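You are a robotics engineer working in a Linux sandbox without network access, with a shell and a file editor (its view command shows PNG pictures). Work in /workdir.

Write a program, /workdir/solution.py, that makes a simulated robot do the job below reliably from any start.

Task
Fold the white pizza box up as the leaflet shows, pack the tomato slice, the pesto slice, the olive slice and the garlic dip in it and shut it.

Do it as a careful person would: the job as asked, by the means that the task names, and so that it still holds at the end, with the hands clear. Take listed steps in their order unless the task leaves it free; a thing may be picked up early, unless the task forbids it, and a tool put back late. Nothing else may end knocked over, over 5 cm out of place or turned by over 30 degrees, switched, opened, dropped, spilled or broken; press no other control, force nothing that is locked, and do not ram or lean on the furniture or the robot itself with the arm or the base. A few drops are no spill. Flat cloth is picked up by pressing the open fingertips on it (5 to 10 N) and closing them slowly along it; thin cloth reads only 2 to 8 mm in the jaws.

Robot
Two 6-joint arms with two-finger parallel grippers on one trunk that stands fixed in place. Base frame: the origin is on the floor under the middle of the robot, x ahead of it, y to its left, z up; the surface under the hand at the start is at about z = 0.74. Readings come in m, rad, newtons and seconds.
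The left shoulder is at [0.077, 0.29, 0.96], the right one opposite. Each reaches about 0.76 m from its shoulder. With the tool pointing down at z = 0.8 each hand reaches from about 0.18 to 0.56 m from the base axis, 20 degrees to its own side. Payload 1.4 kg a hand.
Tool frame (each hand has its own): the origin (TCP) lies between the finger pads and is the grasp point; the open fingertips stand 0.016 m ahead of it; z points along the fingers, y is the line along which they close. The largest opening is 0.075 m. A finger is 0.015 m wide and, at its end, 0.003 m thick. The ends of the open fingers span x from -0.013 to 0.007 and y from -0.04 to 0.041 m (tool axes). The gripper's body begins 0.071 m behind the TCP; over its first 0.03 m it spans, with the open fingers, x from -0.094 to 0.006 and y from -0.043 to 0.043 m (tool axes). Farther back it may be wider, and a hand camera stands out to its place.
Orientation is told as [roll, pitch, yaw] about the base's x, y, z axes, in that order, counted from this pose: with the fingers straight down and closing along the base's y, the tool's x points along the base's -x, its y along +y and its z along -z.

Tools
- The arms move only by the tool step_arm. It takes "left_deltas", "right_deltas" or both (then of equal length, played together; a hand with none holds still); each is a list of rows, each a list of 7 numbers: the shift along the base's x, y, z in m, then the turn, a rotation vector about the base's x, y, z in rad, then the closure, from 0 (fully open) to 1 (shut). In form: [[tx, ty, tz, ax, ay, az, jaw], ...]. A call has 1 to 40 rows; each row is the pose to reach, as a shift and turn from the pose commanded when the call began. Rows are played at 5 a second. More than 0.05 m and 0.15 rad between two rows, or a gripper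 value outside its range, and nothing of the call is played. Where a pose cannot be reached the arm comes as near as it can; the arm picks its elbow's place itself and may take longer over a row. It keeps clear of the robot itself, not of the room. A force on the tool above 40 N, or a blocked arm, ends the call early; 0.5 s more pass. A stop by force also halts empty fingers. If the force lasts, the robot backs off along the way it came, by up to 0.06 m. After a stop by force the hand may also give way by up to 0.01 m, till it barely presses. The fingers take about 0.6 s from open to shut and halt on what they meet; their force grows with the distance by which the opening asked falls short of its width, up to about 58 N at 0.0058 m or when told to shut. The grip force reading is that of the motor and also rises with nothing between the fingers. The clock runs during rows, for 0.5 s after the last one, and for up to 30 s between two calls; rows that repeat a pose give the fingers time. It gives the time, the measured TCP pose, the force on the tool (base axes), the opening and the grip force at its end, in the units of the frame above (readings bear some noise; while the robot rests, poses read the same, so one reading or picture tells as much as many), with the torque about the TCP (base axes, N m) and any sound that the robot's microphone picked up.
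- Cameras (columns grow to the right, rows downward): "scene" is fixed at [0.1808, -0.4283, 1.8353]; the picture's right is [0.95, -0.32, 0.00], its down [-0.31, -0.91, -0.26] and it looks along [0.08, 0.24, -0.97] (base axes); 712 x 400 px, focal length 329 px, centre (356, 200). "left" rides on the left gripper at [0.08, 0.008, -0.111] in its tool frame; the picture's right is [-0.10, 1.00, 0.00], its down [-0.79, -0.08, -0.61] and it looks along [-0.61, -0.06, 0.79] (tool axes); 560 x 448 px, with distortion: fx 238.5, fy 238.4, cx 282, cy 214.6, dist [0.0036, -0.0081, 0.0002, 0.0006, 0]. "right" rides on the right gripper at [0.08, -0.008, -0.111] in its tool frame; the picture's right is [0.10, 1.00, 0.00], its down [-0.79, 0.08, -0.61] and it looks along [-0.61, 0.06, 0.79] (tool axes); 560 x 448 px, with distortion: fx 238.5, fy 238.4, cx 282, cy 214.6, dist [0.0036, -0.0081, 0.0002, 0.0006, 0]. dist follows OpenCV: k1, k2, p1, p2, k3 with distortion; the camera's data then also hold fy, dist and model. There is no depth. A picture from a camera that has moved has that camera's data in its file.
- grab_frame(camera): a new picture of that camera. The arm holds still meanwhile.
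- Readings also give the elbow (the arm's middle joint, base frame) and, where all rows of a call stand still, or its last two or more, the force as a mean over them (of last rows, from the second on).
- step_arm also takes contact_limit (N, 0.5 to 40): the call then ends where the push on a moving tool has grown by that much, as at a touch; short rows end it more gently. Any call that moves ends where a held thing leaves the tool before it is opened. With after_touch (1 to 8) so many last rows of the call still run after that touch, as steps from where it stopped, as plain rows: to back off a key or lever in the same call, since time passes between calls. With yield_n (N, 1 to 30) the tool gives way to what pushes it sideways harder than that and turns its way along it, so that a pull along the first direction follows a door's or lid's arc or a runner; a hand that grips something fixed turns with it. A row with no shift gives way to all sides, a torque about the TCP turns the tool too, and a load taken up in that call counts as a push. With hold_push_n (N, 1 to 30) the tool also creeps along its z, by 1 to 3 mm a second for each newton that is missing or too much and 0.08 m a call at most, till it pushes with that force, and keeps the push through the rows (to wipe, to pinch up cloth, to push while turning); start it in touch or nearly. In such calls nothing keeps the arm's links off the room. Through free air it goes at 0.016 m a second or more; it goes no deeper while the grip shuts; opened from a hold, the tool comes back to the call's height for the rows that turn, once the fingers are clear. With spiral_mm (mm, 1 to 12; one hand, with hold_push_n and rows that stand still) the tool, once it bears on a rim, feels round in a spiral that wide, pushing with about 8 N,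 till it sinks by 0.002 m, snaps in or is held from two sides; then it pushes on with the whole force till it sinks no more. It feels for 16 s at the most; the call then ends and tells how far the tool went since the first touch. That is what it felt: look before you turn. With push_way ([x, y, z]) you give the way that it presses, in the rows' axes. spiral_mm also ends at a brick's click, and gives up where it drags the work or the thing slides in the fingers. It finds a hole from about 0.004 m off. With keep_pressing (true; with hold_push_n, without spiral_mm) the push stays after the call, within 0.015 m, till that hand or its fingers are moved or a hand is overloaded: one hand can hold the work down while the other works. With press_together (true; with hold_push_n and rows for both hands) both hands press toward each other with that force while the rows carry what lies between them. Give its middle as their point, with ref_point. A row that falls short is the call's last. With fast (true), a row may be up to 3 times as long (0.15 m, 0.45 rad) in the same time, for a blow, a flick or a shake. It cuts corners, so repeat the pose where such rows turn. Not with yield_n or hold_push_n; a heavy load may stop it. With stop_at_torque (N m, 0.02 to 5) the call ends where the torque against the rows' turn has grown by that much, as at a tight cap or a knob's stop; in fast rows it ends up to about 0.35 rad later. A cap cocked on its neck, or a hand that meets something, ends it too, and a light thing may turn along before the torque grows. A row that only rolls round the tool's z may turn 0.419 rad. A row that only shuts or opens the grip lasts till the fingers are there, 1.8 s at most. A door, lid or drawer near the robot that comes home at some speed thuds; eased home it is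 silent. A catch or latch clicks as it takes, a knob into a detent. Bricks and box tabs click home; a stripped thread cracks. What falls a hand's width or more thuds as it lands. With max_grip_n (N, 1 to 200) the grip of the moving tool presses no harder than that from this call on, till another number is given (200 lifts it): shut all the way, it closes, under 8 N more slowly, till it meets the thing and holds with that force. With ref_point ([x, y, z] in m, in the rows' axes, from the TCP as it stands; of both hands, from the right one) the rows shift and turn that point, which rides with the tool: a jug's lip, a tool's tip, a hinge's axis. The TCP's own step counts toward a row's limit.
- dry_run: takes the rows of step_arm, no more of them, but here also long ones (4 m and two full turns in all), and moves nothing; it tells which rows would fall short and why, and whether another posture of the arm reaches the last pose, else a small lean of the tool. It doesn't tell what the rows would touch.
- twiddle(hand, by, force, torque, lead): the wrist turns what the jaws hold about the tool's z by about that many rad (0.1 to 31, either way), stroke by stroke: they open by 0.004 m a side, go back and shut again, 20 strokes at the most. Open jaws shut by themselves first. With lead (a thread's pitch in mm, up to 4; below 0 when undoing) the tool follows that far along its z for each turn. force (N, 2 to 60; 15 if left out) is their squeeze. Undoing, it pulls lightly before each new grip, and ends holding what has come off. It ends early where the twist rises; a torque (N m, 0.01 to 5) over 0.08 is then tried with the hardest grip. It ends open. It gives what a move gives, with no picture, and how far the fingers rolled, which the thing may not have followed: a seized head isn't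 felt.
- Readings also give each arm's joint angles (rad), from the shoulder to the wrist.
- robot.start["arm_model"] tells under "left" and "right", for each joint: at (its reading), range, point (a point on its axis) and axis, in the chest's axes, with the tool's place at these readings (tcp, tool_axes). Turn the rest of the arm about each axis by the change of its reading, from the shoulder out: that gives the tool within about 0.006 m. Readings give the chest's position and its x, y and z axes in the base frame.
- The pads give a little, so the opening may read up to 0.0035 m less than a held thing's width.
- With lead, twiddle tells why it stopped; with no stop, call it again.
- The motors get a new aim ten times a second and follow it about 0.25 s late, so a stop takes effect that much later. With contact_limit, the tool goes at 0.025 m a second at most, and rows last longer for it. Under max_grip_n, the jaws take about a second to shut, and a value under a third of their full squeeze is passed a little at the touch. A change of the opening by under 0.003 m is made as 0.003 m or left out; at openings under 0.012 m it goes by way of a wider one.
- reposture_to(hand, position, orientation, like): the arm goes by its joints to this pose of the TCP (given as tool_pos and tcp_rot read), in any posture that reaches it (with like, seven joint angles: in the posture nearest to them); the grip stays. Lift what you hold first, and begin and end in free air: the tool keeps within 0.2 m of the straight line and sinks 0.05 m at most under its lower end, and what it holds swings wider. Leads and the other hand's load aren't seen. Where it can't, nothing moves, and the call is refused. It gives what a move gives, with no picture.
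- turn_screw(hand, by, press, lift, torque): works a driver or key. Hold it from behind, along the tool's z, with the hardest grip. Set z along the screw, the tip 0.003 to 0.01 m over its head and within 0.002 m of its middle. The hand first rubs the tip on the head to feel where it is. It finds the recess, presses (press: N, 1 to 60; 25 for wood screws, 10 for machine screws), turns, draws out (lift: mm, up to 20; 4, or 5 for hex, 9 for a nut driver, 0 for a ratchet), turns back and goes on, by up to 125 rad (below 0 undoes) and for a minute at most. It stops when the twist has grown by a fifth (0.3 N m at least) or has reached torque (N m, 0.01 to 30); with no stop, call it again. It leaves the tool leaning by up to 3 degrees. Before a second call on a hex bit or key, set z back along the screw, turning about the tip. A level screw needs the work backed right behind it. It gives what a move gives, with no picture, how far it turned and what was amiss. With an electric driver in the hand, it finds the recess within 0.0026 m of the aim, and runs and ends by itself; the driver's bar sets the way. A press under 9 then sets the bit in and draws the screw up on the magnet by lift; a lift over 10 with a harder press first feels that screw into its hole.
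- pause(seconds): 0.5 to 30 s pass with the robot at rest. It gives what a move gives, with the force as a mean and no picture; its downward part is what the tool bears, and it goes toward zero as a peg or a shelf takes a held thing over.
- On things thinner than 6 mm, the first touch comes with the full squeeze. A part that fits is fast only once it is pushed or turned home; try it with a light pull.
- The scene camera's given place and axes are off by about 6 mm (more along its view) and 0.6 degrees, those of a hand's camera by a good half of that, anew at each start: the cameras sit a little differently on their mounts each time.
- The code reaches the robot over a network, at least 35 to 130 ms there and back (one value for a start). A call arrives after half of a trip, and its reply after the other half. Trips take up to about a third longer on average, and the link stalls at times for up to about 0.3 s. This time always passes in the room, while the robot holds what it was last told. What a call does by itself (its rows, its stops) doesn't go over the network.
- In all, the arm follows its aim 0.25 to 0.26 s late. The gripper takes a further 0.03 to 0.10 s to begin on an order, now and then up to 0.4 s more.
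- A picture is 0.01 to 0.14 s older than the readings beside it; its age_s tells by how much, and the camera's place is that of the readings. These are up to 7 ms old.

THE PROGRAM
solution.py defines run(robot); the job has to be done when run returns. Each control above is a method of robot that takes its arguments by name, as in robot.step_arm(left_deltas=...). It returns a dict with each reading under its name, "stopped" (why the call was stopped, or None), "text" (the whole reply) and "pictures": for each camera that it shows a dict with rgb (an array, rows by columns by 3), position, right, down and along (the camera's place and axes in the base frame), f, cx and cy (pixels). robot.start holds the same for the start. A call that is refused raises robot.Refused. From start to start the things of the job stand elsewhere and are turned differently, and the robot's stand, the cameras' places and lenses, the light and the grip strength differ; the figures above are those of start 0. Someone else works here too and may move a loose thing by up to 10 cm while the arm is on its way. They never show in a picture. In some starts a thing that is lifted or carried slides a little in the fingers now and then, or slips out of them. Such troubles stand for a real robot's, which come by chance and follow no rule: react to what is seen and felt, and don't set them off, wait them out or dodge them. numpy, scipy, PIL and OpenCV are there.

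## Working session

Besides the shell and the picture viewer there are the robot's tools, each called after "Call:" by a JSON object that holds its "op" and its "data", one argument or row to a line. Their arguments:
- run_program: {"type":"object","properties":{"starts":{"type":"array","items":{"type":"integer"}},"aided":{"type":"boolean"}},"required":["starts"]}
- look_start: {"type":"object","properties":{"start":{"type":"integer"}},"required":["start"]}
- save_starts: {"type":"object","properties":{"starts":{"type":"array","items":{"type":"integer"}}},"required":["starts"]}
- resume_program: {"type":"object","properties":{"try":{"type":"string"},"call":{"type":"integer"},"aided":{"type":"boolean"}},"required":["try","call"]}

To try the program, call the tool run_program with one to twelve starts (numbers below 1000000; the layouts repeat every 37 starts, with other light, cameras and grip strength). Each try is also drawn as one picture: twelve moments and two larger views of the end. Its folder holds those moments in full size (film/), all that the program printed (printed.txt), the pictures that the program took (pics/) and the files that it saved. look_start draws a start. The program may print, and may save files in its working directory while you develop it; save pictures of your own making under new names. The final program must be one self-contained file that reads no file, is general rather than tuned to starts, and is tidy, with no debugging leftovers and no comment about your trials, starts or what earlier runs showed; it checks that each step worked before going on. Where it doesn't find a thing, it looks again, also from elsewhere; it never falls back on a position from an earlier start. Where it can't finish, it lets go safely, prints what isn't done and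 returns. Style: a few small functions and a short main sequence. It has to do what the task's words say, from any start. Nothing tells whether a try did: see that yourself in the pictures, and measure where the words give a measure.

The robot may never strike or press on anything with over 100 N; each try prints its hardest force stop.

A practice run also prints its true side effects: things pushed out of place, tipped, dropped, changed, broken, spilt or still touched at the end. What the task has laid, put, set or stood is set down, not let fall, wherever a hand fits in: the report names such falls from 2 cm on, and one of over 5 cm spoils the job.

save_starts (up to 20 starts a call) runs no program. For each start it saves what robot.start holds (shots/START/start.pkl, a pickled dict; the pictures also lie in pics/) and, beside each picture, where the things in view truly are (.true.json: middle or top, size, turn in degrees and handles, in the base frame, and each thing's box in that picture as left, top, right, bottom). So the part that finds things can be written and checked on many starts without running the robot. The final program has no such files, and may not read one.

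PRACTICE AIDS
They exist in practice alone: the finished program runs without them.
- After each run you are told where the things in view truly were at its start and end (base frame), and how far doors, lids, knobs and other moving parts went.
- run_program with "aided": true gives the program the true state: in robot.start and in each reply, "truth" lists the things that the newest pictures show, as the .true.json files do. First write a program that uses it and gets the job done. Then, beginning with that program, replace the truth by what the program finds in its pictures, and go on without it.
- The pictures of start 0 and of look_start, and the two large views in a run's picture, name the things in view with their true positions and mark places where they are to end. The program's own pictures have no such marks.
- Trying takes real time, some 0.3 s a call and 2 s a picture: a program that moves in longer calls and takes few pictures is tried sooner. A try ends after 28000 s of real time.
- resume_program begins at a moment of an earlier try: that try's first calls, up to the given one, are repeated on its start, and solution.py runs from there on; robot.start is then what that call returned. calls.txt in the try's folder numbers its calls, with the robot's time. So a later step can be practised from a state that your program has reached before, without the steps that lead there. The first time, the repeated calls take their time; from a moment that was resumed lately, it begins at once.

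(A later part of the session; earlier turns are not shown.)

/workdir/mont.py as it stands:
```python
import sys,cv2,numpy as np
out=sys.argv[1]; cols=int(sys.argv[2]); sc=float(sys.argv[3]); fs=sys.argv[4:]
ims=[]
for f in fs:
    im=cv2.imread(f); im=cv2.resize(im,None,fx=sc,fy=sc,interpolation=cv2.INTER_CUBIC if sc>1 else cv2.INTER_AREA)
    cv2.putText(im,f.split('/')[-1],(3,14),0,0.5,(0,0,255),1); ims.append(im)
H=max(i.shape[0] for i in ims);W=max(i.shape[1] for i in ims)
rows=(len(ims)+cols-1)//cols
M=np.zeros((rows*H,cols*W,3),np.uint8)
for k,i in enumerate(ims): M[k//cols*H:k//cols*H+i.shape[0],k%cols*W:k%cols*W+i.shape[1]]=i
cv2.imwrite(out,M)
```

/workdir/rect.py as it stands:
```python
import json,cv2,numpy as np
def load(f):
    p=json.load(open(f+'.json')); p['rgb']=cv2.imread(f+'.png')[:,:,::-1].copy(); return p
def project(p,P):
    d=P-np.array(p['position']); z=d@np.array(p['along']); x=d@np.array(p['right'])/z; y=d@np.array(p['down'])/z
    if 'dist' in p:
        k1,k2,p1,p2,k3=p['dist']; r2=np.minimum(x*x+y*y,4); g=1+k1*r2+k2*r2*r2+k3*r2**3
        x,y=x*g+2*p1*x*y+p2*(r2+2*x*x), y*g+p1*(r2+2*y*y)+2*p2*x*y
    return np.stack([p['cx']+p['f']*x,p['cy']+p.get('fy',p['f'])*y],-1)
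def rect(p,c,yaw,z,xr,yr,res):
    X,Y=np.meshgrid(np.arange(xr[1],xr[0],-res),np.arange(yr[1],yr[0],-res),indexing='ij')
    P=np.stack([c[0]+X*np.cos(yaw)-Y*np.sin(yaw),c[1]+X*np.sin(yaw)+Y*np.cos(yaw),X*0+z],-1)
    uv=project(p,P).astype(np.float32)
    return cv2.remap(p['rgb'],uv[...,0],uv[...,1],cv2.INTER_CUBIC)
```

View /workdir/v/a.png

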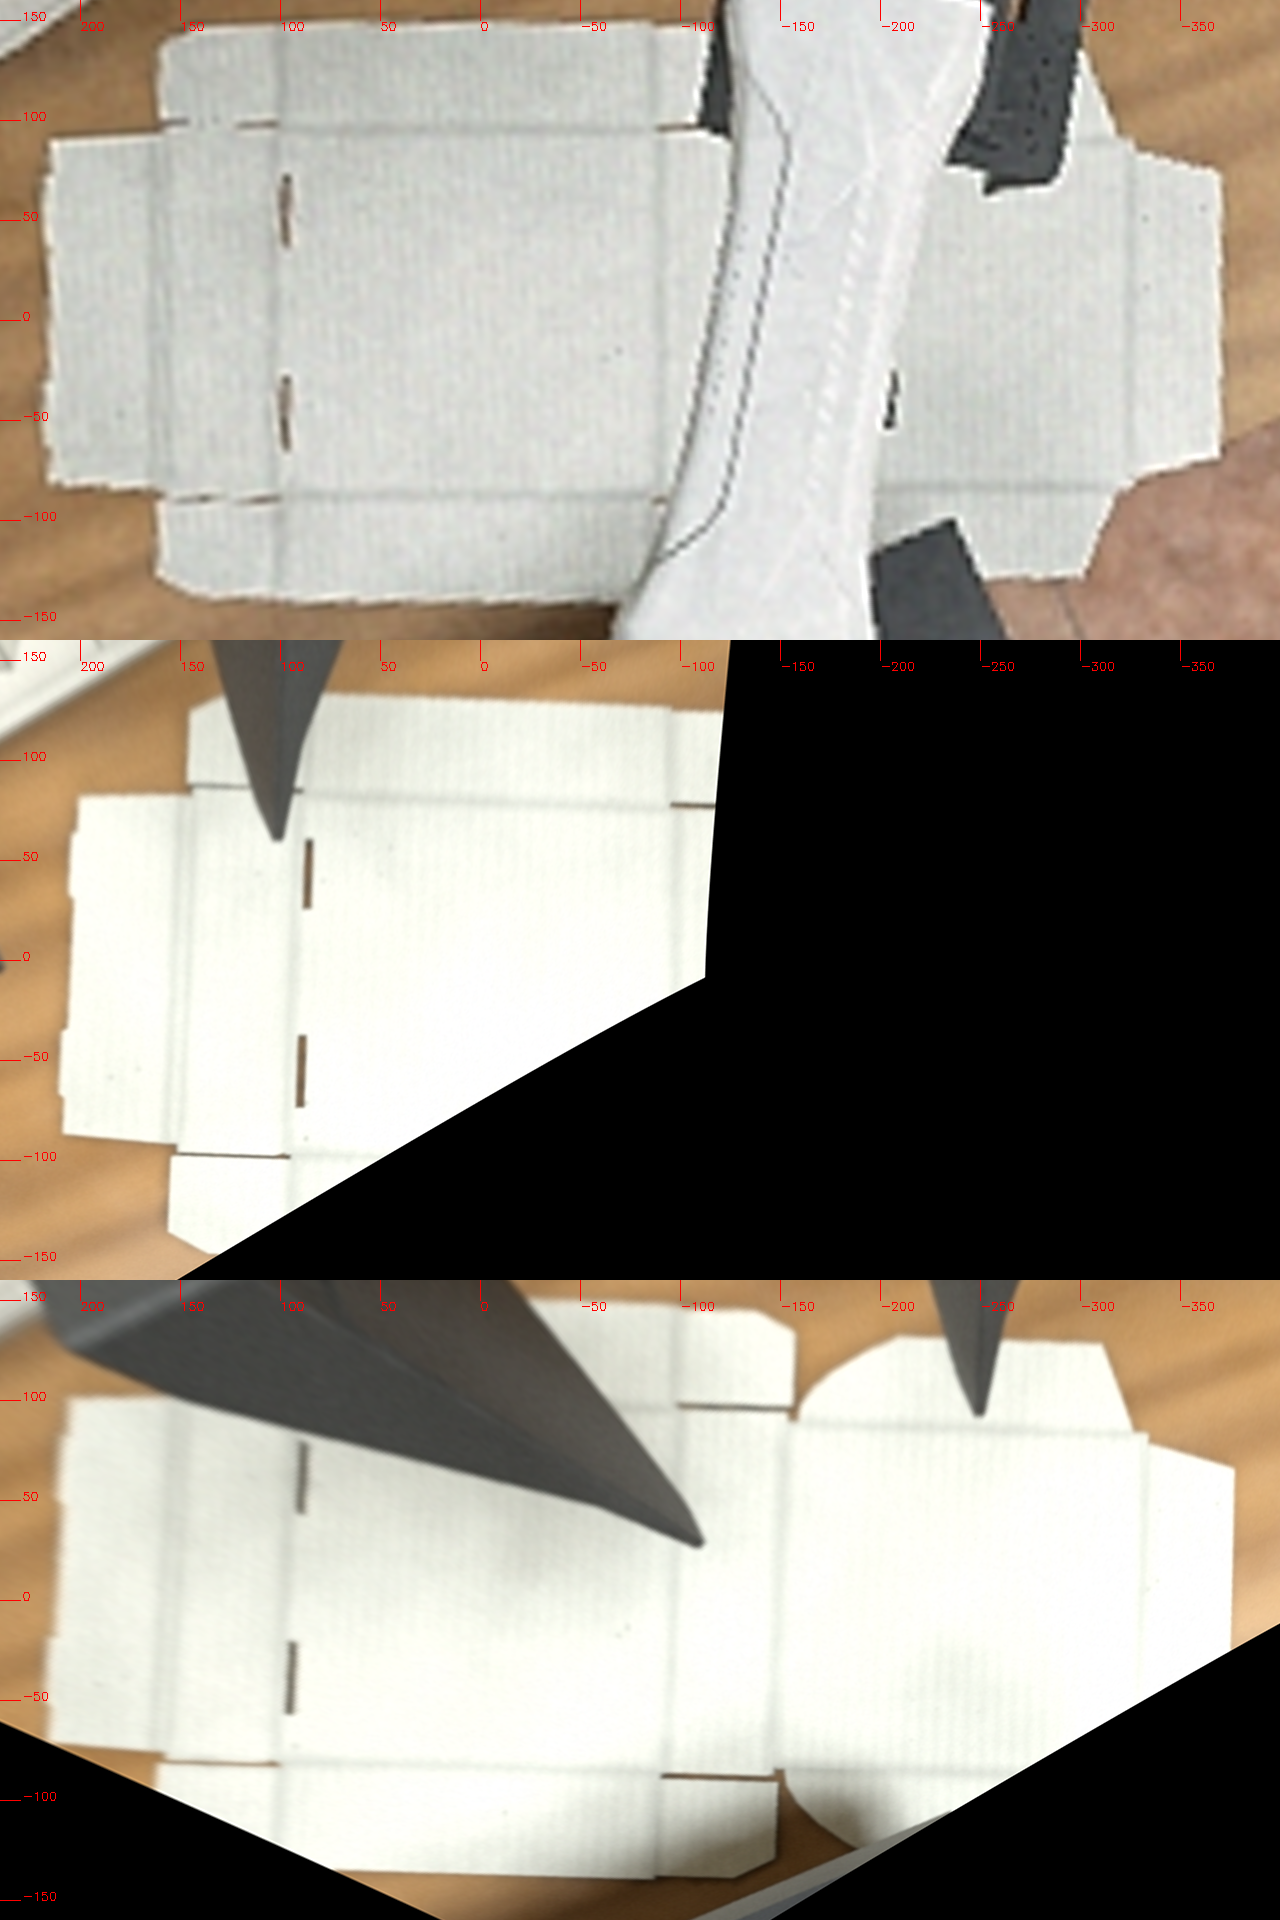

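```bash
cd /workdir
cat > dev.py <<'EOF'
import numpy as np, cv2, pickle, json
from scipy.spatial.transform import Rotation as Rot
np.set_printoptions(precision=4, suppress=True, linewidth=160)
DOWN = np.diag([-1.0, 1.0, -1.0])
def rot_of(rpy): return Rot.from_euler('xyz', rpy).as_matrix() @ DOWN
def rpy_of(R): return Rot.from_matrix(R @ DOWN.T).as_euler('xyz')
def rv(v): return Rot.from_rotvec(v).as_matrix()
def rz(a): return rv([0,0,a])
class Dev:
    def __init__(s, robot):
        s.robot=robot; s.last=robot.start
        s.cmd={h:[np.array(robot.start[h+'_tool_pos']),rot_of(robot.start[h+'_tcp_rot'])] for h in ('left','right')}
        s.jaw={h:1-min(1,robot.start[h+'_finger_gap']/0.075) for h in ('left','right')}
        s.T={}; s.upd(robot.start); s.log=[]
    def upd(s,r):
        s.last=r
        for t in r.get('truth') or []: s.T[t['name'].replace('white pizza box ','')]=t
    def box(s):
        b=s.T['white pizza box']; return np.array([b['centre'][0],b['centre'][1],0.74]), np.radians(b['yaw']-180)
    def B(s,x,y,z):
        return s.c+rz(s.a)@np.array([x,y,z])/1000
    def fix(s): s.c,s.a=s.box()
    def rows(s,h,way,step=0.04,astep=0.12):
        p0,R0=s.cmd[h]; p,R,j=p0,R0,s.jaw[h]; rows=[]
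        for w in way:
            p1,R1=np.array(w[0]),w[1]; j1=w[2] if len(w)>2 else j
            v=Rot.from_matrix(R1@R.T).as_rotvec()
            n=int(max(np.linalg.norm(p1-p)/step,np.linalg.norm(v)/astep))+1
            for i in range(1,n+1):
                rows.append([*map(float,p+(p1-p)*i/n-p0),*map(float,Rot.from_matrix(rv(v*i/n)@R@R0.T).as_rotvec()),float(j+(j1-j)*i/n)])
            p,R,j=p1,R1,j1
        return rows,(p,R,j)
    def go(s,h,way,step=0.04,astep=0.12,tag='',**kw):
        rows,(p,R,j)=s.rows(h,way,step,astep)
        r=s.robot.step_arm(**{h+'_deltas':rows},**kw); s.upd(r)
        s.cmd[h]=[p,R]; s.jaw[h]=j
        q=np.array(r[h+'_tool_pos'])
        extra=[l for l in r['text'].split('\n') if not l.startswith(('left_','right_','chest','time')) and 'allow a turn' not in l]
        print(tag,h,'t',r['time'],'cmd',p,'err',(q-p)*1000,'rerr',np.degrees(Rot.from_matrix(rot_of(r[h+'_tcp_rot'])@R.T).as_rotvec()).round(1),'F',r[h+'_force'],r['stopped'],extra)
        if r['stopped']: s.cmd[h]=[q,R]
        return r
    def pic(s,c):
        r=s.robot.grab_frame(camera=c); s.upd(r); return r
    def angles(s):
        b=s.T['white pizza box']
        print('   box',b['centre'],b['yaw'],b['tilt'],{t['name'][16:]:t['now'] for t in s.last.get('truth') or [] if abs(t.get('now',0))>0.5})
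EOF
cat > e1.py <<'EOF'
def run(robot):
    d=Dev(robot); d.fix()
    # look at the left hand with the right camera
    d.go('right',[([0.40,-0.10,0.93],rot_of([0.9,0,0])@np.eye(3))])
    R=rz(np.pi/2)@rot_of([0,-1.1,0])
    d.go('right',[([0.40,-0.06,0.95],R)])
    for yaw,jaw in [(0,0),(-np.pi/2,0),(-np.pi/2,1),(np.pi/2-0.3,1)]:
        d.go('left',[([0.40,0.12,0.86],rot_of([0,0,yaw]),jaw)]*2); d.pic('right')
    d.go('left',[([0.36,0.15,0.9],rot_of([0,0,0]),0)])
    d.go('right',[([0.40,-0.25,0.9],rot_of([0,0,0]),1)])
    R=rot_of([0,0,d.a])
    d.go('right',[(d.B(160,-40,40),R)])
    d.go('right',[(d.B(160,-40,0),R)],step=0.004,contact_limit=4)
    for k in range(2): d.go('right',[tuple(d.cmd['right'])]*3)
    p=d.cmd['right'][0]
    for k in range(1,5): d.go('right',[(p-[0,0,0.003*k],R)]*3)
    for k in (3,2,1,0,-1,-2,-5): d.go('right',[(p-[0,0,0.003*k],R)]*3)
    print(d.last['text']); d.angles(); print(len(d.last['truth']))
EOF
cat dev.py e1.py > solution.py
```

```text
(no output)
```

Call:
{"op": "run_program", "data": {
  "starts": [3],
  "aided": true
}}

```text
start 3: the program ran to its end; ended at 45 s after 27 calls; force stops 0; side effects: none; picture: runs/003_start3/film.png
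truly, at the start (base frame, m): white pizza box middle [0.371, -0.167, 0.741], turned 173.0 degrees; tomato slice middle [0.384, 0.117, 0.749], turned 44.0 degrees; white pizza box inside top [0.371, -0.169, 0.743], turned 173.0 degrees; pesto slice middle [0.499, 0.233, 0.749], turned 179.0 degrees; olive slice middle [0.355, 0.332, 0.749], turned -27.0 degrees; garlic dip middle [0.623, 0.24, 0.751], turned -133.0 degrees; white pizza box right front ear middle [0.268, -0.032, 0.741], turned to -0.0 degrees (shut 90.0, open 0.0); white pizza box right side middle [0.254, -0.153, 0.741], turned to -0.0 degrees (shut 90.0, open 0.0); white pizza box front wall middle [0.386, -0.045, 0.741], turned to -0.0 degrees (shut 90.0, open 0.0); white pizza box wall top middle [0.389, -0.015, 0.741], turned to -0.0 degrees (shut 90.0, open 0.0); white pizza box inner wall middle [0.393, 0.014, 0.741], turned to -0.0 degrees (shut 90.0, open 0.0); white pizza box right back ear middle [0.24, -0.275, 0.741], turned to 0.0 degrees (shut 90.0, open 0.0); white pizza box left front ear middle [0.503, -0.06, 0.741], turned to -0.0 degrees (shut 90.0, open 0.0); white pizza box back wall middle [0.357, -0.29, 0.741], turned to -0.0 degrees (shut 90.0, open 0.0); white pizza box left side middle [0.489, -0.181, 0.741], turned to 0.0 degrees (shut 90.0, open 0.0); white pizza box left back ear middle [0.474, -0.303, 0.741], turned to 0.0 degrees (shut 90.0, open 0.0)
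truly, at the end (base frame, m): white pizza box middle [0.371, -0.167, 0.741], turned 173.0 degrees; tomato slice middle [0.384, 0.117, 0.749], turned 44.0 degrees; white pizza box inside top [0.371, -0.169, 0.743], turned 173.0 degrees; pesto slice middle [0.499, 0.233, 0.749], turned 179.0 degrees; olive slice middle [0.355, 0.332, 0.749], turned -27.0 degrees; garlic dip middle [0.623, 0.24, 0.751], turned -133.0 degrees; white pizza box left side middle [0.489, -0.181, 0.741], turned to 0.0 degrees (shut 90.0, open 0.0); white pizza box left back ear middle [0.474, -0.303, 0.741], turned to 0.0 degrees (shut 90.0, open 0.0); white pizza box left front ear middle [0.503, -0.06, 0.741], turned to -0.0 degrees (shut 90.0, open 0.0); white pizza box back wall middle [0.357, -0.29, 0.741], turned to -0.0 degrees (shut 90.0, open 0.0); white pizza box inner wall middle [0.393, 0.014, 0.741], turned to -0.0 degrees (shut 90.0, open 0.0); white pizza box left lid wing middle [0.45, -0.423, 0.741], turned to 0.0 degrees (shut 90.0, open 0.0); white pizza box wall top middle [0.389, -0.015, 0.741], turned to -0.0 degrees (shut 90.0, open 0.0); white pizza box front wall middle [0.386, -0.045, 0.741], turned to -0.0 degrees (shut 90.0, open 0.0); white pizza box right front ear middle [0.268, -0.032, 0.741], turned to -0.0 degrees (shut 90.0, open 0.0); white pizza box lid middle [0.343, -0.407, 0.741], turned to 0.0 degrees (shut 90.0, open 0.0)
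truly, parts that move: white pizza box right front ear turns from 90 (shut) to 0 (open) degrees: -0 at the start, -0 to -0 on the way, -0 at the end; white pizza box right side turns from 90 (shut) to 0 (open) degrees: -0 at the start, -0 to -0 on the way, -0 at the end; white pizza box front wall turns from 90 (shut) to 0 (open) degrees: -0 at the start, -0 to -0 on the way, -0 at the end; white pizza box wall top turns from 90 (shut) to 0 (open) degrees: -0 at the start, -0 to -0 on the way, -0 at the end; white pizza box inner wall turns from 90 (shut) to 0 (open) degrees: -0 at the start, -0 to -0 on the way, -0 at the end; white pizza box right back ear turns from 90 (shut) to 0 (open) degrees: 0 at the start, 0 to 0 on the way, 0 at the end; white pizza box left front ear turns from 90 (shut) to 0 (open) degrees: -0 at the start, -0 to -0 on the way, -0 at the end; white pizza box back wall turns from 90 (shut) to 0 (open) degrees: -0 at the start, -0 to -0 on the way, -0 at the end
 row 7 (right hand): the force on the tool changed by as much as was asked; the commanded pose now lies on the row's line, as far along as the tool got"]
 right t 30.0 cmd [ 0.5239 -0.2264  0.7628] err [1.1 1.  1.6] rerr [-0.  -0.3  0.2] F [-3.1, -0.9, -0.4] None []
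 right t 31.2 cmd [ 0.5239 -0.2264  0.7628] err [1.2 1.1 1.6] rerr [-0.  -0.3  0.2] F [-2.2, -1.5, 0.0] None []
 right t 32.4 cmd [ 0.5239 -0.2264  0.7598] err [0.2 1.  1.2] rerr [-0.  -0.1  0.2] F [-3.8, -0.4, 0.9] None []
 right t 33.6 cmd [ 0.5239 -0.2264  0.7568] err [0.4 1.2 2.5] rerr [-0.  -0.2  0.2] F [0.0, -0.2, 1.3] None []
 right t 34.8 cmd [ 0.5239 -0.2264  0.7538] err [0.5 0.7 2.9] rerr [-0.  -0.2  0.1] F [-0.8, -0.5, 0.3] None []
 right t 36.0 cmd [ 0.5239 -0.2264  0.7508] err [0.2 0.8 4.4] rerr [0.  0.  0.1] F [-2.2, -0.7, 1.8] None []
 right t 37.3 cmd [ 0.5239 -0.2264  0.7538] err [1.9 0.5 2.6] rerr [-0.  -0.3  0.1] F [-2.8, -0.1, 0.7] None []
 right t 38.5 cmd [ 0.5239 -0.2264  0.7568] err [ 0.4  0.8 -0.7] rerr [-0.  -0.1  0.1] F [2.0, 0.1, -0.1] None []
 right t 39.7 cmd [ 0.5239 -0.2264  0.7598] err [-0.1  0.6 -1.5] rerr [-0.  -0.1  0.1] F [-0.4, -0.8, -0.2] None []
 right t 40.9 cmd [ 0.5239 -0.2264  0.7628] err [-0.1  0.6 -1.8] rerr [-0.  -0.1  0.1] F [1.5, 0.2, -1.1] None []
 right t 42.1 cmd [ 0.5239 -0.2264  0.7658] err [-0.7  0.3 -1.9] rerr [-0.  -0.1  0.1] F [0.6, 0.1, -0.8] None []
 right t 43.5 cmd [ 0.5239 -0.2264  0.7688] err [ 0.3  0.6 -1.4] rerr [-0.  -0.1  0.1] F [0.0, 0.7, -0.7] None []
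 right t 44.7 cmd [ 0.5239 -0.2264  0.7778] err [ 0.7  1.1 -0.3] rerr [-0.  -0.1  0.1] F [0.3, -0.3, -0.4] None []
time: 44.7
left_tool_pos: [0.3617, 0.1509, 0.9007]
left_tcp_rot: [0.002, 0.0, 0.003]
left_force: [0.1, -0.8, -0.4]
left_mean force: [0.05, 0.12, -0.03]
left_torque: [-0.01, -0.04, -0.02]
left_finger_gap: 0.0749
left_grip_force: 0.1
left_joint angles: [0.407, 0.436, 0.0, 1.609, 1.098, 1.573, 0.412]
left_elbow: [0.1809, 0.2478, 1.1991]
right_tool_pos: [0.5246, -0.2253, 0.7775]
right_tcp_rot: [0.0, -0.002, -0.12]
right_force: [0.3, -0.3, -0.4]
right_mean force: [-0.64, -0.19, -0.32]
right_torque: [0.0, 0.0, 0.01]
right_finger_gap: 0.0
right_grip_force: 40.4
right_joint angles: [0.136, 1.18, 0.0, 0.803, 1.157, 1.571, 0.255]
right_elbow: [0.3219, -0.264, 1.0608]
right joints allow a turn about the tool's z of: [1.745, -2.269]
chest position: [0.0, -0.0002, 0.9601]
chest axes: [[1.0, 0.0, 0.0], [0.0, 1.0, 0.0], [0.0, 0.0, 1.0]]
   box [0.371, -0.167, 0.741] 173.0 0 {}
16
```

```bash
cd /workdir; head -12 runs/003_start3/printed.txt | cut -c1-420; python3 mont.py v/c.png 2 1.4 $(ls runs/003_start3/pics/*_right.png | tail -4)
```

```text
 right t 2.3 cmd [ 0.4  -0.1   0.93] err [-1.8 -0.4  2.1] rerr [-0.3  0.  -0.2] F [-1.4, 0.8, 0.2] None []
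 right t 5.7 cmd [ 0.4  -0.06  0.95] err [ 0.3  0.  -0.6] rerr [-0.2  0.2 -0. ] F [-1.3, -0.5, -0.2] None []
 left t 7.5 cmd [0.4  0.12 0.86] err [-0.2  2.2 -0.9] rerr [ 0.2 -0.  -0.1] F [-0.2, -0.1, -0.6] None []
 left t 11.2 cmd [0.4  0.12 0.86] err [-0.9 -0.5 -0.6] rerr [ 0.  -0.1  0.1] F [2.2, -0.8, 0.3] None []
 left t 12.7 cmd [0.4  0.12 0.86] err [-0.1 -0.4  0. ] rerr [-0.1 -0.1  0.2] F [0.3, 0.5, 0.0] None []
 left t 18.4 cmd [0.4  0.12 0.86] err [-1.3  0.5 -1.2] rerr [0.1 0.1 0.1] F [1.1, -0.2, -0.2] None []
 left t 21.4 cmd [0.36 0.15 0.9 ] err [0.9 0.7 0.1] rerr [0.1 0.2 0.2] F [-2.5, 1.1, -1.4] None []
 right t 25.2 cmd [ 0.4  -0.25  0.9 ] err [-0.9  1.8  0.2] rerr [-0.1 -0.   0.1] F [-3.4, 0.4, 0.5] None []
 right t 26.9 cmd [ 0.5249 -0.2262  0.78  ] err [-0.4326 -0.5991 -0.2   ] rerr [ 0.1 -0.5  0.1] F [-4.3, -0.8, 0.1] None []
 right t 28.8 cmd [ 0.5249 -0.2262  0.74  ] err [-1.0326 -0.1991 22.8   ] rerr [-0.  -0.1  0.1] F [2.7, 0.4, -1.0] stopped in row 7 (right hand): the force on the tool changed by as much as was asked; the commanded pose now lies on the row's line, as far along as the tool got ["stopped in row 7 (right hand): the force on the tool changed by as much as was asked; the commanded pose now lies on the row's line, as far a
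 right t 30.0 cmd [ 0.5239 -0.2264  0.7628] err [1.1 1.  1.6] rerr [-0.  -0.3  0.2] F [-3.1, -0.9, -0.4] None []
 right t 31.2 cmd [ 0.5239 -0.2264  0.7628] err [1.2 1.1 1.6] rerr [-0.  -0.3  0.2] F [-2.2, -1.5, 0.0] None []
```

View /workdir/v/c.png

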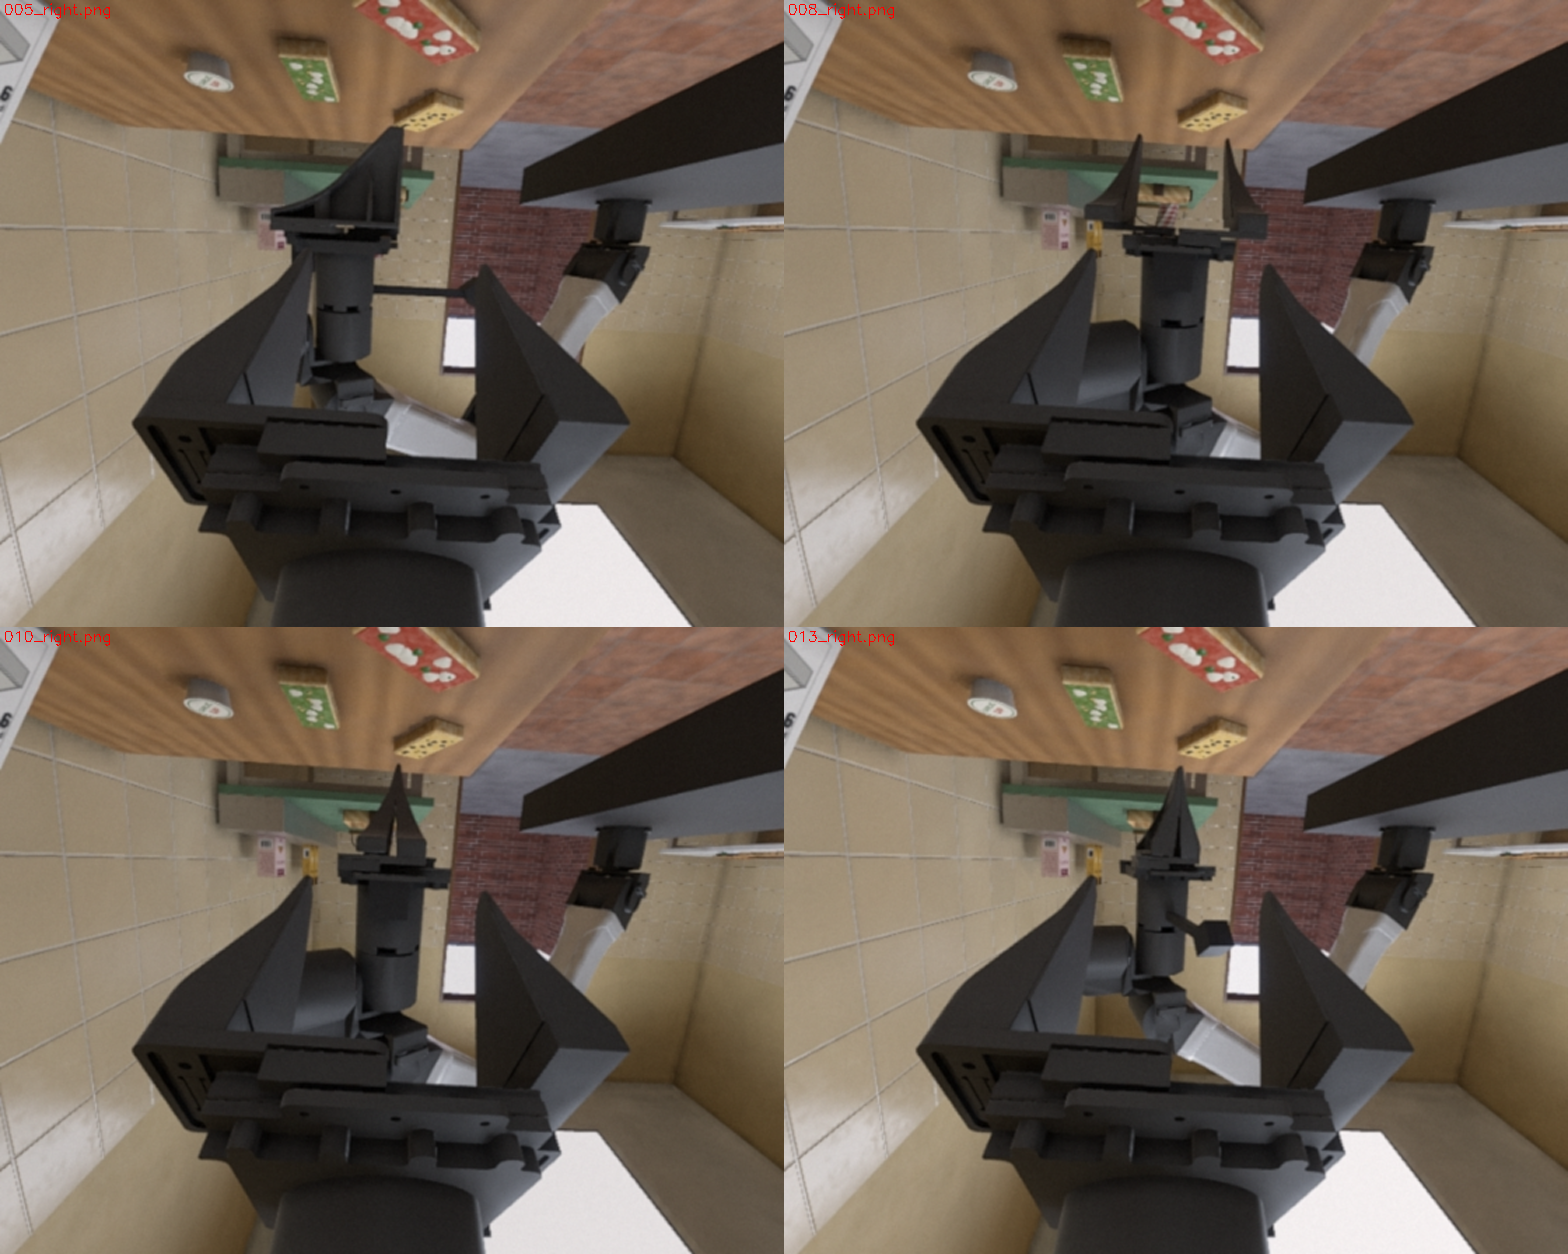

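```bash
cd /workdir; python3 -c "
from rect import *
from dev import *
o=[]
for n,yaw,ax in (('005',0,0),('008',-np.pi/2,1),('010',-np.pi/2,1)):
    p=load('runs/003_start3/pics/'+n+'_right')
    R=rot_of([0,0,yaw]); t=np.array([0.4,0.12,0.86])
    Z,A=np.meshgrid(np.arange(-220,40,0.3),np.arange(-110,110,0.4)*0.75*1.333,indexing='ij')
    Z,A=np.meshgrid(np.arange(-220,40,0.4),np.arange(-110,110,0.4),indexing='ij')
    L=np.zeros(Z.shape+(3,)); L[...,2]=Z; L[...,ax]=A
    if ax==0: L[...,1]=-38
    else: L[...,0]=-10
    uv=project(p,t+L@R.T/1000).astype(np.float32)
    im=cv2.remap(p['rgb'],uv[...,0],uv[...,1],cv2.INTER_CUBIC)
    im=np.clip(255*(im/255.)**0.55,0,255).astype(np.uint8)
    for a in range(-100,110,20): cv2.line(im,(int((a+110)/.4),0),(int((a+110)/.4),650),(255,0,0) if a==0 else (120,120,255)); cv2.putText(im,str(a),(int((a+110)/.4),640),0,0.4,(255,0,0))
    for z in range(-200,40,20): cv2.line(im,(0,int((z+220)/.4)),(550,int((z+220)/.4)),(255,0,0) if z==0 else (120,120,255)); cv2.putText(im,str(z),(0,int((z+220)/.4)),0,0.4,(255,0,0))
    o.append(im)
cv2.imwrite('v/a.png',np.hstack(o)[:,:,::-1])
"
```

```text
(no output)
```

View /workdir/v/a.png

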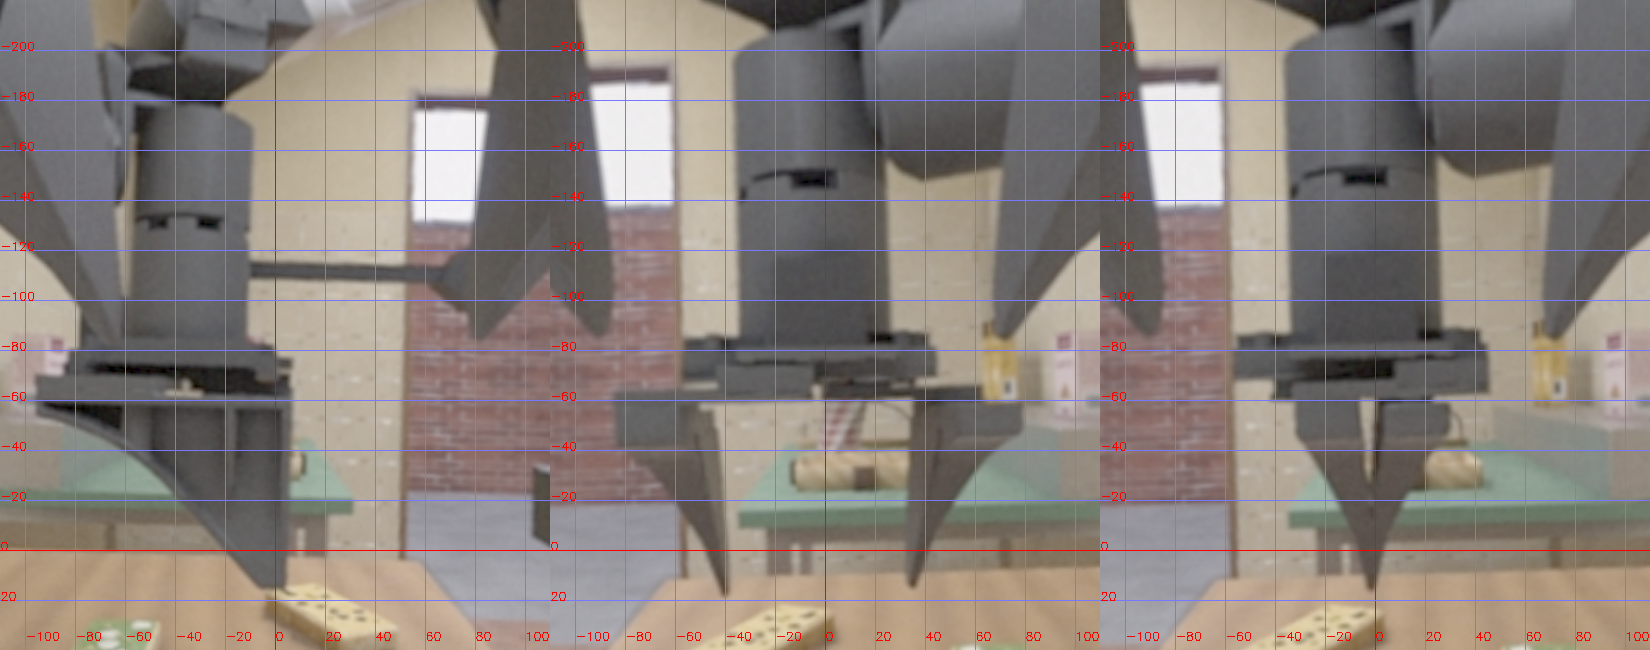

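```bash
cd /workdir
sed -i "s/extra=\[l for l in r\['text'\].split('\\\\n') if not l.startswith(('left_','right_','chest','time'))/extra=[l[:150] for l in r['text'].split('\\\\n') if not l.startswith(('left_','right_','chest','time','stopped'))/; s/,r\['stopped'\],extra)/,(r['stopped'] or '')[:90],extra or '')/; s/'cmd',p,'err',(q-p)\*1000/'cmd',p,'err',((q-p)*1000).round(1)/" dev.py
cat > e2.py <<'EOF'
def run(robot):
    d=Dev(robot); d.fix()
    d.go('right',[(d.B(200,-60,120),rot_of([0,0,d.a]),1)])
    RL=rz(-1.0)@rot_of([0,-0.5,0])
    d.go('left',[(d.B(-10,60,60),RL,1)])
    d.go('left',[(d.B(-10,60,0),RL,1)],step=0.01)
    R=rot_of([0,0,d.a])
    d.go('right',[(d.B(163,-50,40),R)])
    d.go('right',[(d.B(163,-50,12),R)],step=0.01)
    d.pic('right'); d.pic('scene')
    d.go('right',[(d.B(146,-50,13),R)],step=0.004); d.angles()
    def arc(a,r=49): 
        a=np.radians(a); return (d.B(91.5+r*np.cos(a)+6,-50,1.5+r*np.sin(a)+13),R)
    for a in (10,20,30,45,60):
        d.go('right',[arc(a)],step=0.004); d.angles()
    d.pic('right'); d.pic('scene')
    d.go('right',[(d.B(165,-50,40),R)],step=0.01); d.angles()
    d.go('right',[(d.B(165,-50,40),R)]*8,step=0.01); d.angles()
    d.pic('right'); d.pic('scene'); d.angles()
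EOF
cat dev.py e2.py > solution.py
```

```text
(no output)
```

Call:
{"op": "run_program", "data": {
  "starts": [3],
  "aided": true
}}

```text
start 3: the program ran to its end; ended at 22 s after 19 calls; force stops 0; side effects: slice box is still touched; picture: runs/004_start3/film.png
truly, at the start (base frame, m): white pizza box middle [0.371, -0.167, 0.741], turned 173.0 degrees; tomato slice middle [0.384, 0.117, 0.749], turned 44.0 degrees; white pizza box inside top [0.371, -0.169, 0.743], turned 173.0 degrees; pesto slice middle [0.499, 0.233, 0.749], turned 179.0 degrees; olive slice middle [0.355, 0.332, 0.749], turned -27.0 degrees; garlic dip middle [0.623, 0.24, 0.751], turned -133.0 degrees; white pizza box right front ear middle [0.268, -0.032, 0.741], turned to -0.0 degrees (shut 90.0, open 0.0); white pizza box right side middle [0.254, -0.153, 0.741], turned to -0.0 degrees (shut 90.0, open 0.0); white pizza box front wall middle [0.386, -0.045, 0.741], turned to -0.0 degrees (shut 90.0, open 0.0); white pizza box wall top middle [0.389, -0.015, 0.741], turned to -0.0 degrees (shut 90.0, open 0.0); white pizza box inner wall middle [0.393, 0.014, 0.741], turned to -0.0 degrees (shut 90.0, open 0.0); white pizza box right back ear middle [0.24, -0.275, 0.741], turned to 0.0 degrees (shut 90.0, open 0.0); white pizza box left front ear middle [0.503, -0.06, 0.741], turned to -0.0 degrees (shut 90.0, open 0.0); white pizza box back wall middle [0.357, -0.29, 0.741], turned to -0.0 degrees (shut 90.0, open 0.0); white pizza box left side middle [0.489, -0.181, 0.741], turned to 0.0 degrees (shut 90.0, open 0.0); white pizza box left back ear middle [0.474, -0.303, 0.741], turned to 0.0 degrees (shut 90.0, open 0.0)
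truly, at the end (base frame, m): white pizza box middle [0.373, -0.169, 0.741], turned 173.0 degrees; tomato slice middle [0.384, 0.117, 0.749], turned 44.0 degrees; white pizza box inside top [0.372, -0.171, 0.743], turned 173.0 degrees; pesto slice middle [0.499, 0.233, 0.749], turned 179.0 degrees; olive slice middle [0.355, 0.332, 0.749], turned -27.0 degrees; garlic dip middle [0.623, 0.24, 0.751], turned -133.0 degrees; white pizza box front wall middle [0.387, -0.047, 0.742], turned to 0.1 degrees (shut 90.0, open 0.0); white pizza box left side middle [0.49, -0.183, 0.742], turned to 0.1 degrees (shut 90.0, open 0.0); white pizza box wall top middle [0.391, -0.017, 0.742], turned to -0.0 degrees (shut 90.0, open 0.0); white pizza box left back ear middle [0.475, -0.305, 0.742], turned to 0.1 degrees (shut 90.0, open 0.0); white pizza box inner wall middle [0.394, 0.012, 0.742], turned to -0.0 degrees (shut 90.0, open 0.0); white pizza box right front ear middle [0.27, -0.034, 0.742], turned to 0.0 degrees (shut 90.0, open 0.0); white pizza box right side middle [0.255, -0.155, 0.742], turned to 0.1 degrees (shut 90.0, open 0.0); white pizza box left front ear middle [0.504, -0.062, 0.742], turned to 0.0 degrees (shut 90.0, open 0.0); white pizza box back wall middle [0.358, -0.292, 0.741], turned to 0.0 degrees (shut 90.0, open 0.0); white pizza box right back ear middle [0.241, -0.277, 0.742], turned to 0.1 degrees (shut 90.0, open 0.0)
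truly, parts that move: white pizza box right front ear turns from 90 (shut) to 0 (open) degrees: -0 at the start, -0 to -0 on the way, 0 at the end; white pizza box right side turns from 90 (shut) to 0 (open) degrees: -0 at the start, -0 to 0.1 on the way, 0.1 at the end; white pizza box front wall turns from 90 (shut) to 0 (open) degrees: -0 at the start, -0 to 0.1 on the way, 0.1 at the end; white pizza box wall top turns from 90 (shut) to 0 (open) degrees: -0 at the start, -0 to -0 on the way, -0 at the end; white pizza box inner wall turns from 90 (shut) to 0 (open) degrees: -0 at the start, -0 to -0 on the way, -0 at the end; white pizza box right back ear turns from 90 (shut) to 0 (open) degrees: 0 at the start, 0 to 0.1 on the way, 0.1 at the end; white pizza box left front ear turns from 90 (shut) to 0 (open) degrees: -0 at the start, -0 to -0 on the way, 0 at the end; white pizza box back wall turns from 90 (shut) to 0 (open) degrees: -0 at the start, -0 to -0 on the way, 0 at the end
 right t 2.5 cmd [ 0.5622 -0.2509  0.86  ] err [-38.8  25.8  14.5] rerr [ 0.1 -0.5  0.8] F [2.9, 1.3, -0.9]  ['right hand out of reach, approached as far as the arm can: row 9 (row 9: joint 4 at its end (1 is at the shoulder); short by 0.011 m and 0.0 rad)']
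 left t 5.1 cmd [ 0.3684 -0.1062  0.8   ] err [1.8 1.8 2.4] rerr [0.4 0.  0.4] F [-2.0, 3.5, 0.7]  
 left t 6.9 cmd [ 0.3684 -0.1062  0.74  ] err [ 0.7  0.  15.4] rerr [0.5 0.4 0.2] F [-7.2, 10.6, 30.9]  
 right t 8.1 cmd [ 0.5267 -0.2365  0.78  ] err [-39.8  23.9  14. ] rerr [ 0.1 -0.5  1. ] F [1.6, 1.2, 0.2]  
 right t 9.3 cmd [ 0.5267 -0.2365  0.752 ] err [-38.5  24.   17.2] rerr [ 0.2 -0.6  1. ] F [-2.1, 0.3, 0.9]  
 right t 11.1 cmd [ 0.5098 -0.2344  0.753 ] err [-39.7  23.3  14.7] rerr [ 0.1 -0.3  1. ] F [2.7, 0.2, -0.2]  
   box [0.372, -0.169, 0.741] 173.0 0 {}
 right t 12.3 cmd [ 0.5096 -0.2344  0.763 ] err [-40.2  22.7  15.1] rerr [ 0.2 -0.5  1. ] F [2.1, 0.2, -1.1]  
   box [0.372, -0.169, 0.741] 173.0 0 {}
 right t 13.5 cmd [ 0.5074 -0.2341  0.7713] err [-39.2  23.6  14.7] rerr [ 0.2 -0.5  1. ] F [0.9, -0.2, -0.9]  
   box [0.372, -0.169, 0.741] 173.0 0 {}
 right t 14.7 cmd [ 0.5038 -0.2337  0.779 ] err [-38.2  23.4  14.8] rerr [ 0.2 -0.7  1. ] F [4.4, 0.4, -0.6]  
   box [0.372, -0.169, 0.741] 173.0 0 {}
 right t 16.1 cmd [ 0.4961 -0.2327  0.7891] err [-39.3  23.   14.5] rerr [ 0.2 -0.5  1. ] F [1.4, -0.1, -1.0]  
   box [0.372, -0.169, 0.741] 173.0 0 {}
 right t 17.5 cmd [ 0.486  -0.2315  0.7969] err [-39.2  23.8  15. ] rerr [ 0.2 -0.4  1. ] F [3.1, 1.0, -1.3]  
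   box [0.372, -0.169, 0.741] 173.0 0 {}
 right t 19.3 cmd [ 0.5287 -0.2367  0.78  ] err [-39.5  24.1  16.1] rerr [ 0.1 -0.7  0.8] F [-2.7, -0.6, 0.2]  
   box [0.373, -0.169, 0.741] 173.0 0 {}
 right t 21.5 cmd [ 0.5287 -0.2367  0.78  ] err [-39.3  23.6  15.8] rerr [ 0.1 -0.7  0.7] F [-2.1, -0.4, -0.5]  
   box [0.373, -0.169, 0.741] 173.0 0 {}
   box [0.373, -0.169, 0.741] 173.0 0 {}
```

```bash
cd /workdir; cat > kin.py <<'EOF'
import numpy as np
from scipy.spatial.transform import Rotation as Rot
LO=np.array([-2.583,-1.536,0.035,-1.536,0.035,-2.059]); HI=np.array([3.019,2.059,3.054,1.536,3.107,2.059])
L1,L2,L3,L4,OFF,BEND=0.264,0.2522,0.074,0.1663,0.044,0.2403
def _r(ax,a):
    c,s=np.cos(a),np.sin(a)
    return np.array([[1,0,0],[0,c,-s],[0,s,c]]) if ax==0 else np.array([[c,0,s],[0,1,0],[-s,0,c]]) if ax==1 else np.array([[c,-s,0],[s,c,0],[0,0,1]])
def ik(h,p,R):
    """q in a frame without mirror: q0 azimuth (ccw), q1,q2,q3 pitch, q4 side tilt (0 centre), q5 roll"""
    base=np.array([0.06,0.3 if h=='left' else -0.3,0.96])
    W=p+R@np.array([-OFF,0,-L4])-base
    az=np.arctan2(W[1],W[0]); M=_r(2,-az)@R
    z=M[:,2]; pit=np.arctan2(z[0],z[2])%(2*np.pi); side=np.arcsin(np.clip(z[1],-1,1))
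    N=(_r(1,pit)@_r(0,-side)).T@M; roll=np.arctan2(N[1,0],N[0,0])
    r=np.hypot(W[0],W[1])-0.02-L3*np.sin(pit); hh=W[2]-L3*np.cos(pit)
    D=np.hypot(r,hh); c=(D*D-L1*L1-L2*L2)/(2*L1*L2)
    e=np.arccos(np.clip(c,-1,1)); q1=np.arctan2(r,hh)-np.arctan2(L2*np.sin(e),L1+L2*np.cos(e))
    q2=e+BEND
    return np.array([az,q1,q2,pit-q1-q2,side,roll]), L1+L2-D
def margin(h,p,R):
    q,slack=ik(h,p,R)
    return min(slack*10,1.536-abs(q[3]),1.536-abs(q[4]),2.059-abs(q[5]),2.059-q[1],3.054-q[2])
def fk(h,q):
    base=np.array([0.06,0.3 if h=='left' else -0.3,0.96]); A=_r(2,q[0])
    S=base+A@[0.02,0,0]; E=S+A@_r(1,q[1])@[0,0,L1]; J=E+A@_r(1,q[1]+q[2]-BEND)@[0,0,L2]
    P=A@_r(1,q[1]+q[2]+q[3]); W=J+P@[0,0,L3]; R=P@_r(0,-q[4])@_r(2,q[5])
    return W+R@[OFF,0,L4],R,(S,E,J,W,P)
EOF
python3 -c "
from kin import *; from dev import *
for s in (0,4,7):
  d=pickle.load(open(f'shots/{s}/start.pkl','rb'))
  for h in ('left','right'):
    p=np.array(d[h+'_tool_pos']);R=rot_of(d[h+'_tcp_rot']);q,sl=ik(h,p,R); print(q,d[h+'_joint angles'],fk(h,q)[0]-p)
print(ik('right',np.array([0.588, -0.0971, 0.8764]),rot_of([0.002, -0.694, 0.15])),[0.398, 0.768, 0.0, 1.283, 0.41, 1.726, 0.192])
print(ik('right',np.array([0.5246, -0.2253, 0.7775]),rot_of([0,0,-0.12])),[0.136, 1.18, 0.0, 0.803, 1.157, 1.571, 0.255])
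"
python3 - <<'EOF'
s=open('/workdir/dev.py').read()
s=s.replace("        rows,(p,R,j)=s.rows(h,way,step,astep)\n","        rows,(p,R,j)=s.rows(h,way,step,astep)\n        for w in way:\n            if margin(h,np.array(w[0]),w[1])<0.02: print('REACH',h,w[0],ik(h,np.array(w[0]),w[1]))\n")
s=s.replace("if r['stopped']: s.cmd[h]=[q,R]","if r['stopped'] or extra: s.cmd[h]=[q,rot_of(r[h+'_tcp_rot'])]")
open('/workdir/dev.py','w').write(s)
EOF
sed -i 's/d.B(200,-60,120)/d.B(150,-60,90)/; s/d.B(-10,60,0)/d.B(-10,60,8)/' e2.py; cat kin.py dev.py e2.py > solution.py
```

```text
[-0.5338  0.2617  1.5047  1.3722 -0.0052 -0.5308] [0.534, 0.262, 0.0, 1.504, 1.372, 1.567, 0.532] [0. 0. 0.]
[0.4815 0.1693 1.6498 1.322  0.0009 0.4805] [0.482, 0.169, 0.0, 1.649, 1.321, 1.569, 0.48] [0. 0. 0.]
[-0.5419  0.2759  1.6223  1.2391 -0.0033 -0.5379] [0.541, 0.276, 0.0, 1.621, 1.241, 1.567, 0.539] [-0.  0. -0.]
[0.5206 0.2403 1.5328 1.3665 0.0035 0.5206] [0.522, 0.239, 0.0, 1.532, 1.367, 1.567, 0.522] [0. 0. 0.]
[0.3148 0.1102 1.8205 1.2106 0.0073 0.3128] [-0.316, 0.108, 0.0, 1.822, 1.21, 1.578, -0.314] [0. 0. 0.]
[0.2297 0.1621 1.6166 1.3639 0.0043 0.2277] [0.23, 0.162, 0.0, 1.616, 1.363, 1.567, 0.229] [-0. -0. -0.]
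(array([ 0.3978,  0.7684,  1.2823,  0.4117, -0.1555,  0.192 ]), np.float64(0.06844800572073956)) [0.398, 0.768, 0.0, 1.283, 0.41, 1.726, 0.192]
(array([0.1358, 1.1825, 0.7965, 1.1626, 0.    , 0.2558]), np.float64(0.01981932672175757)) [0.136, 1.18, 0.0, 0.803, 1.157, 1.571, 0.255]
```

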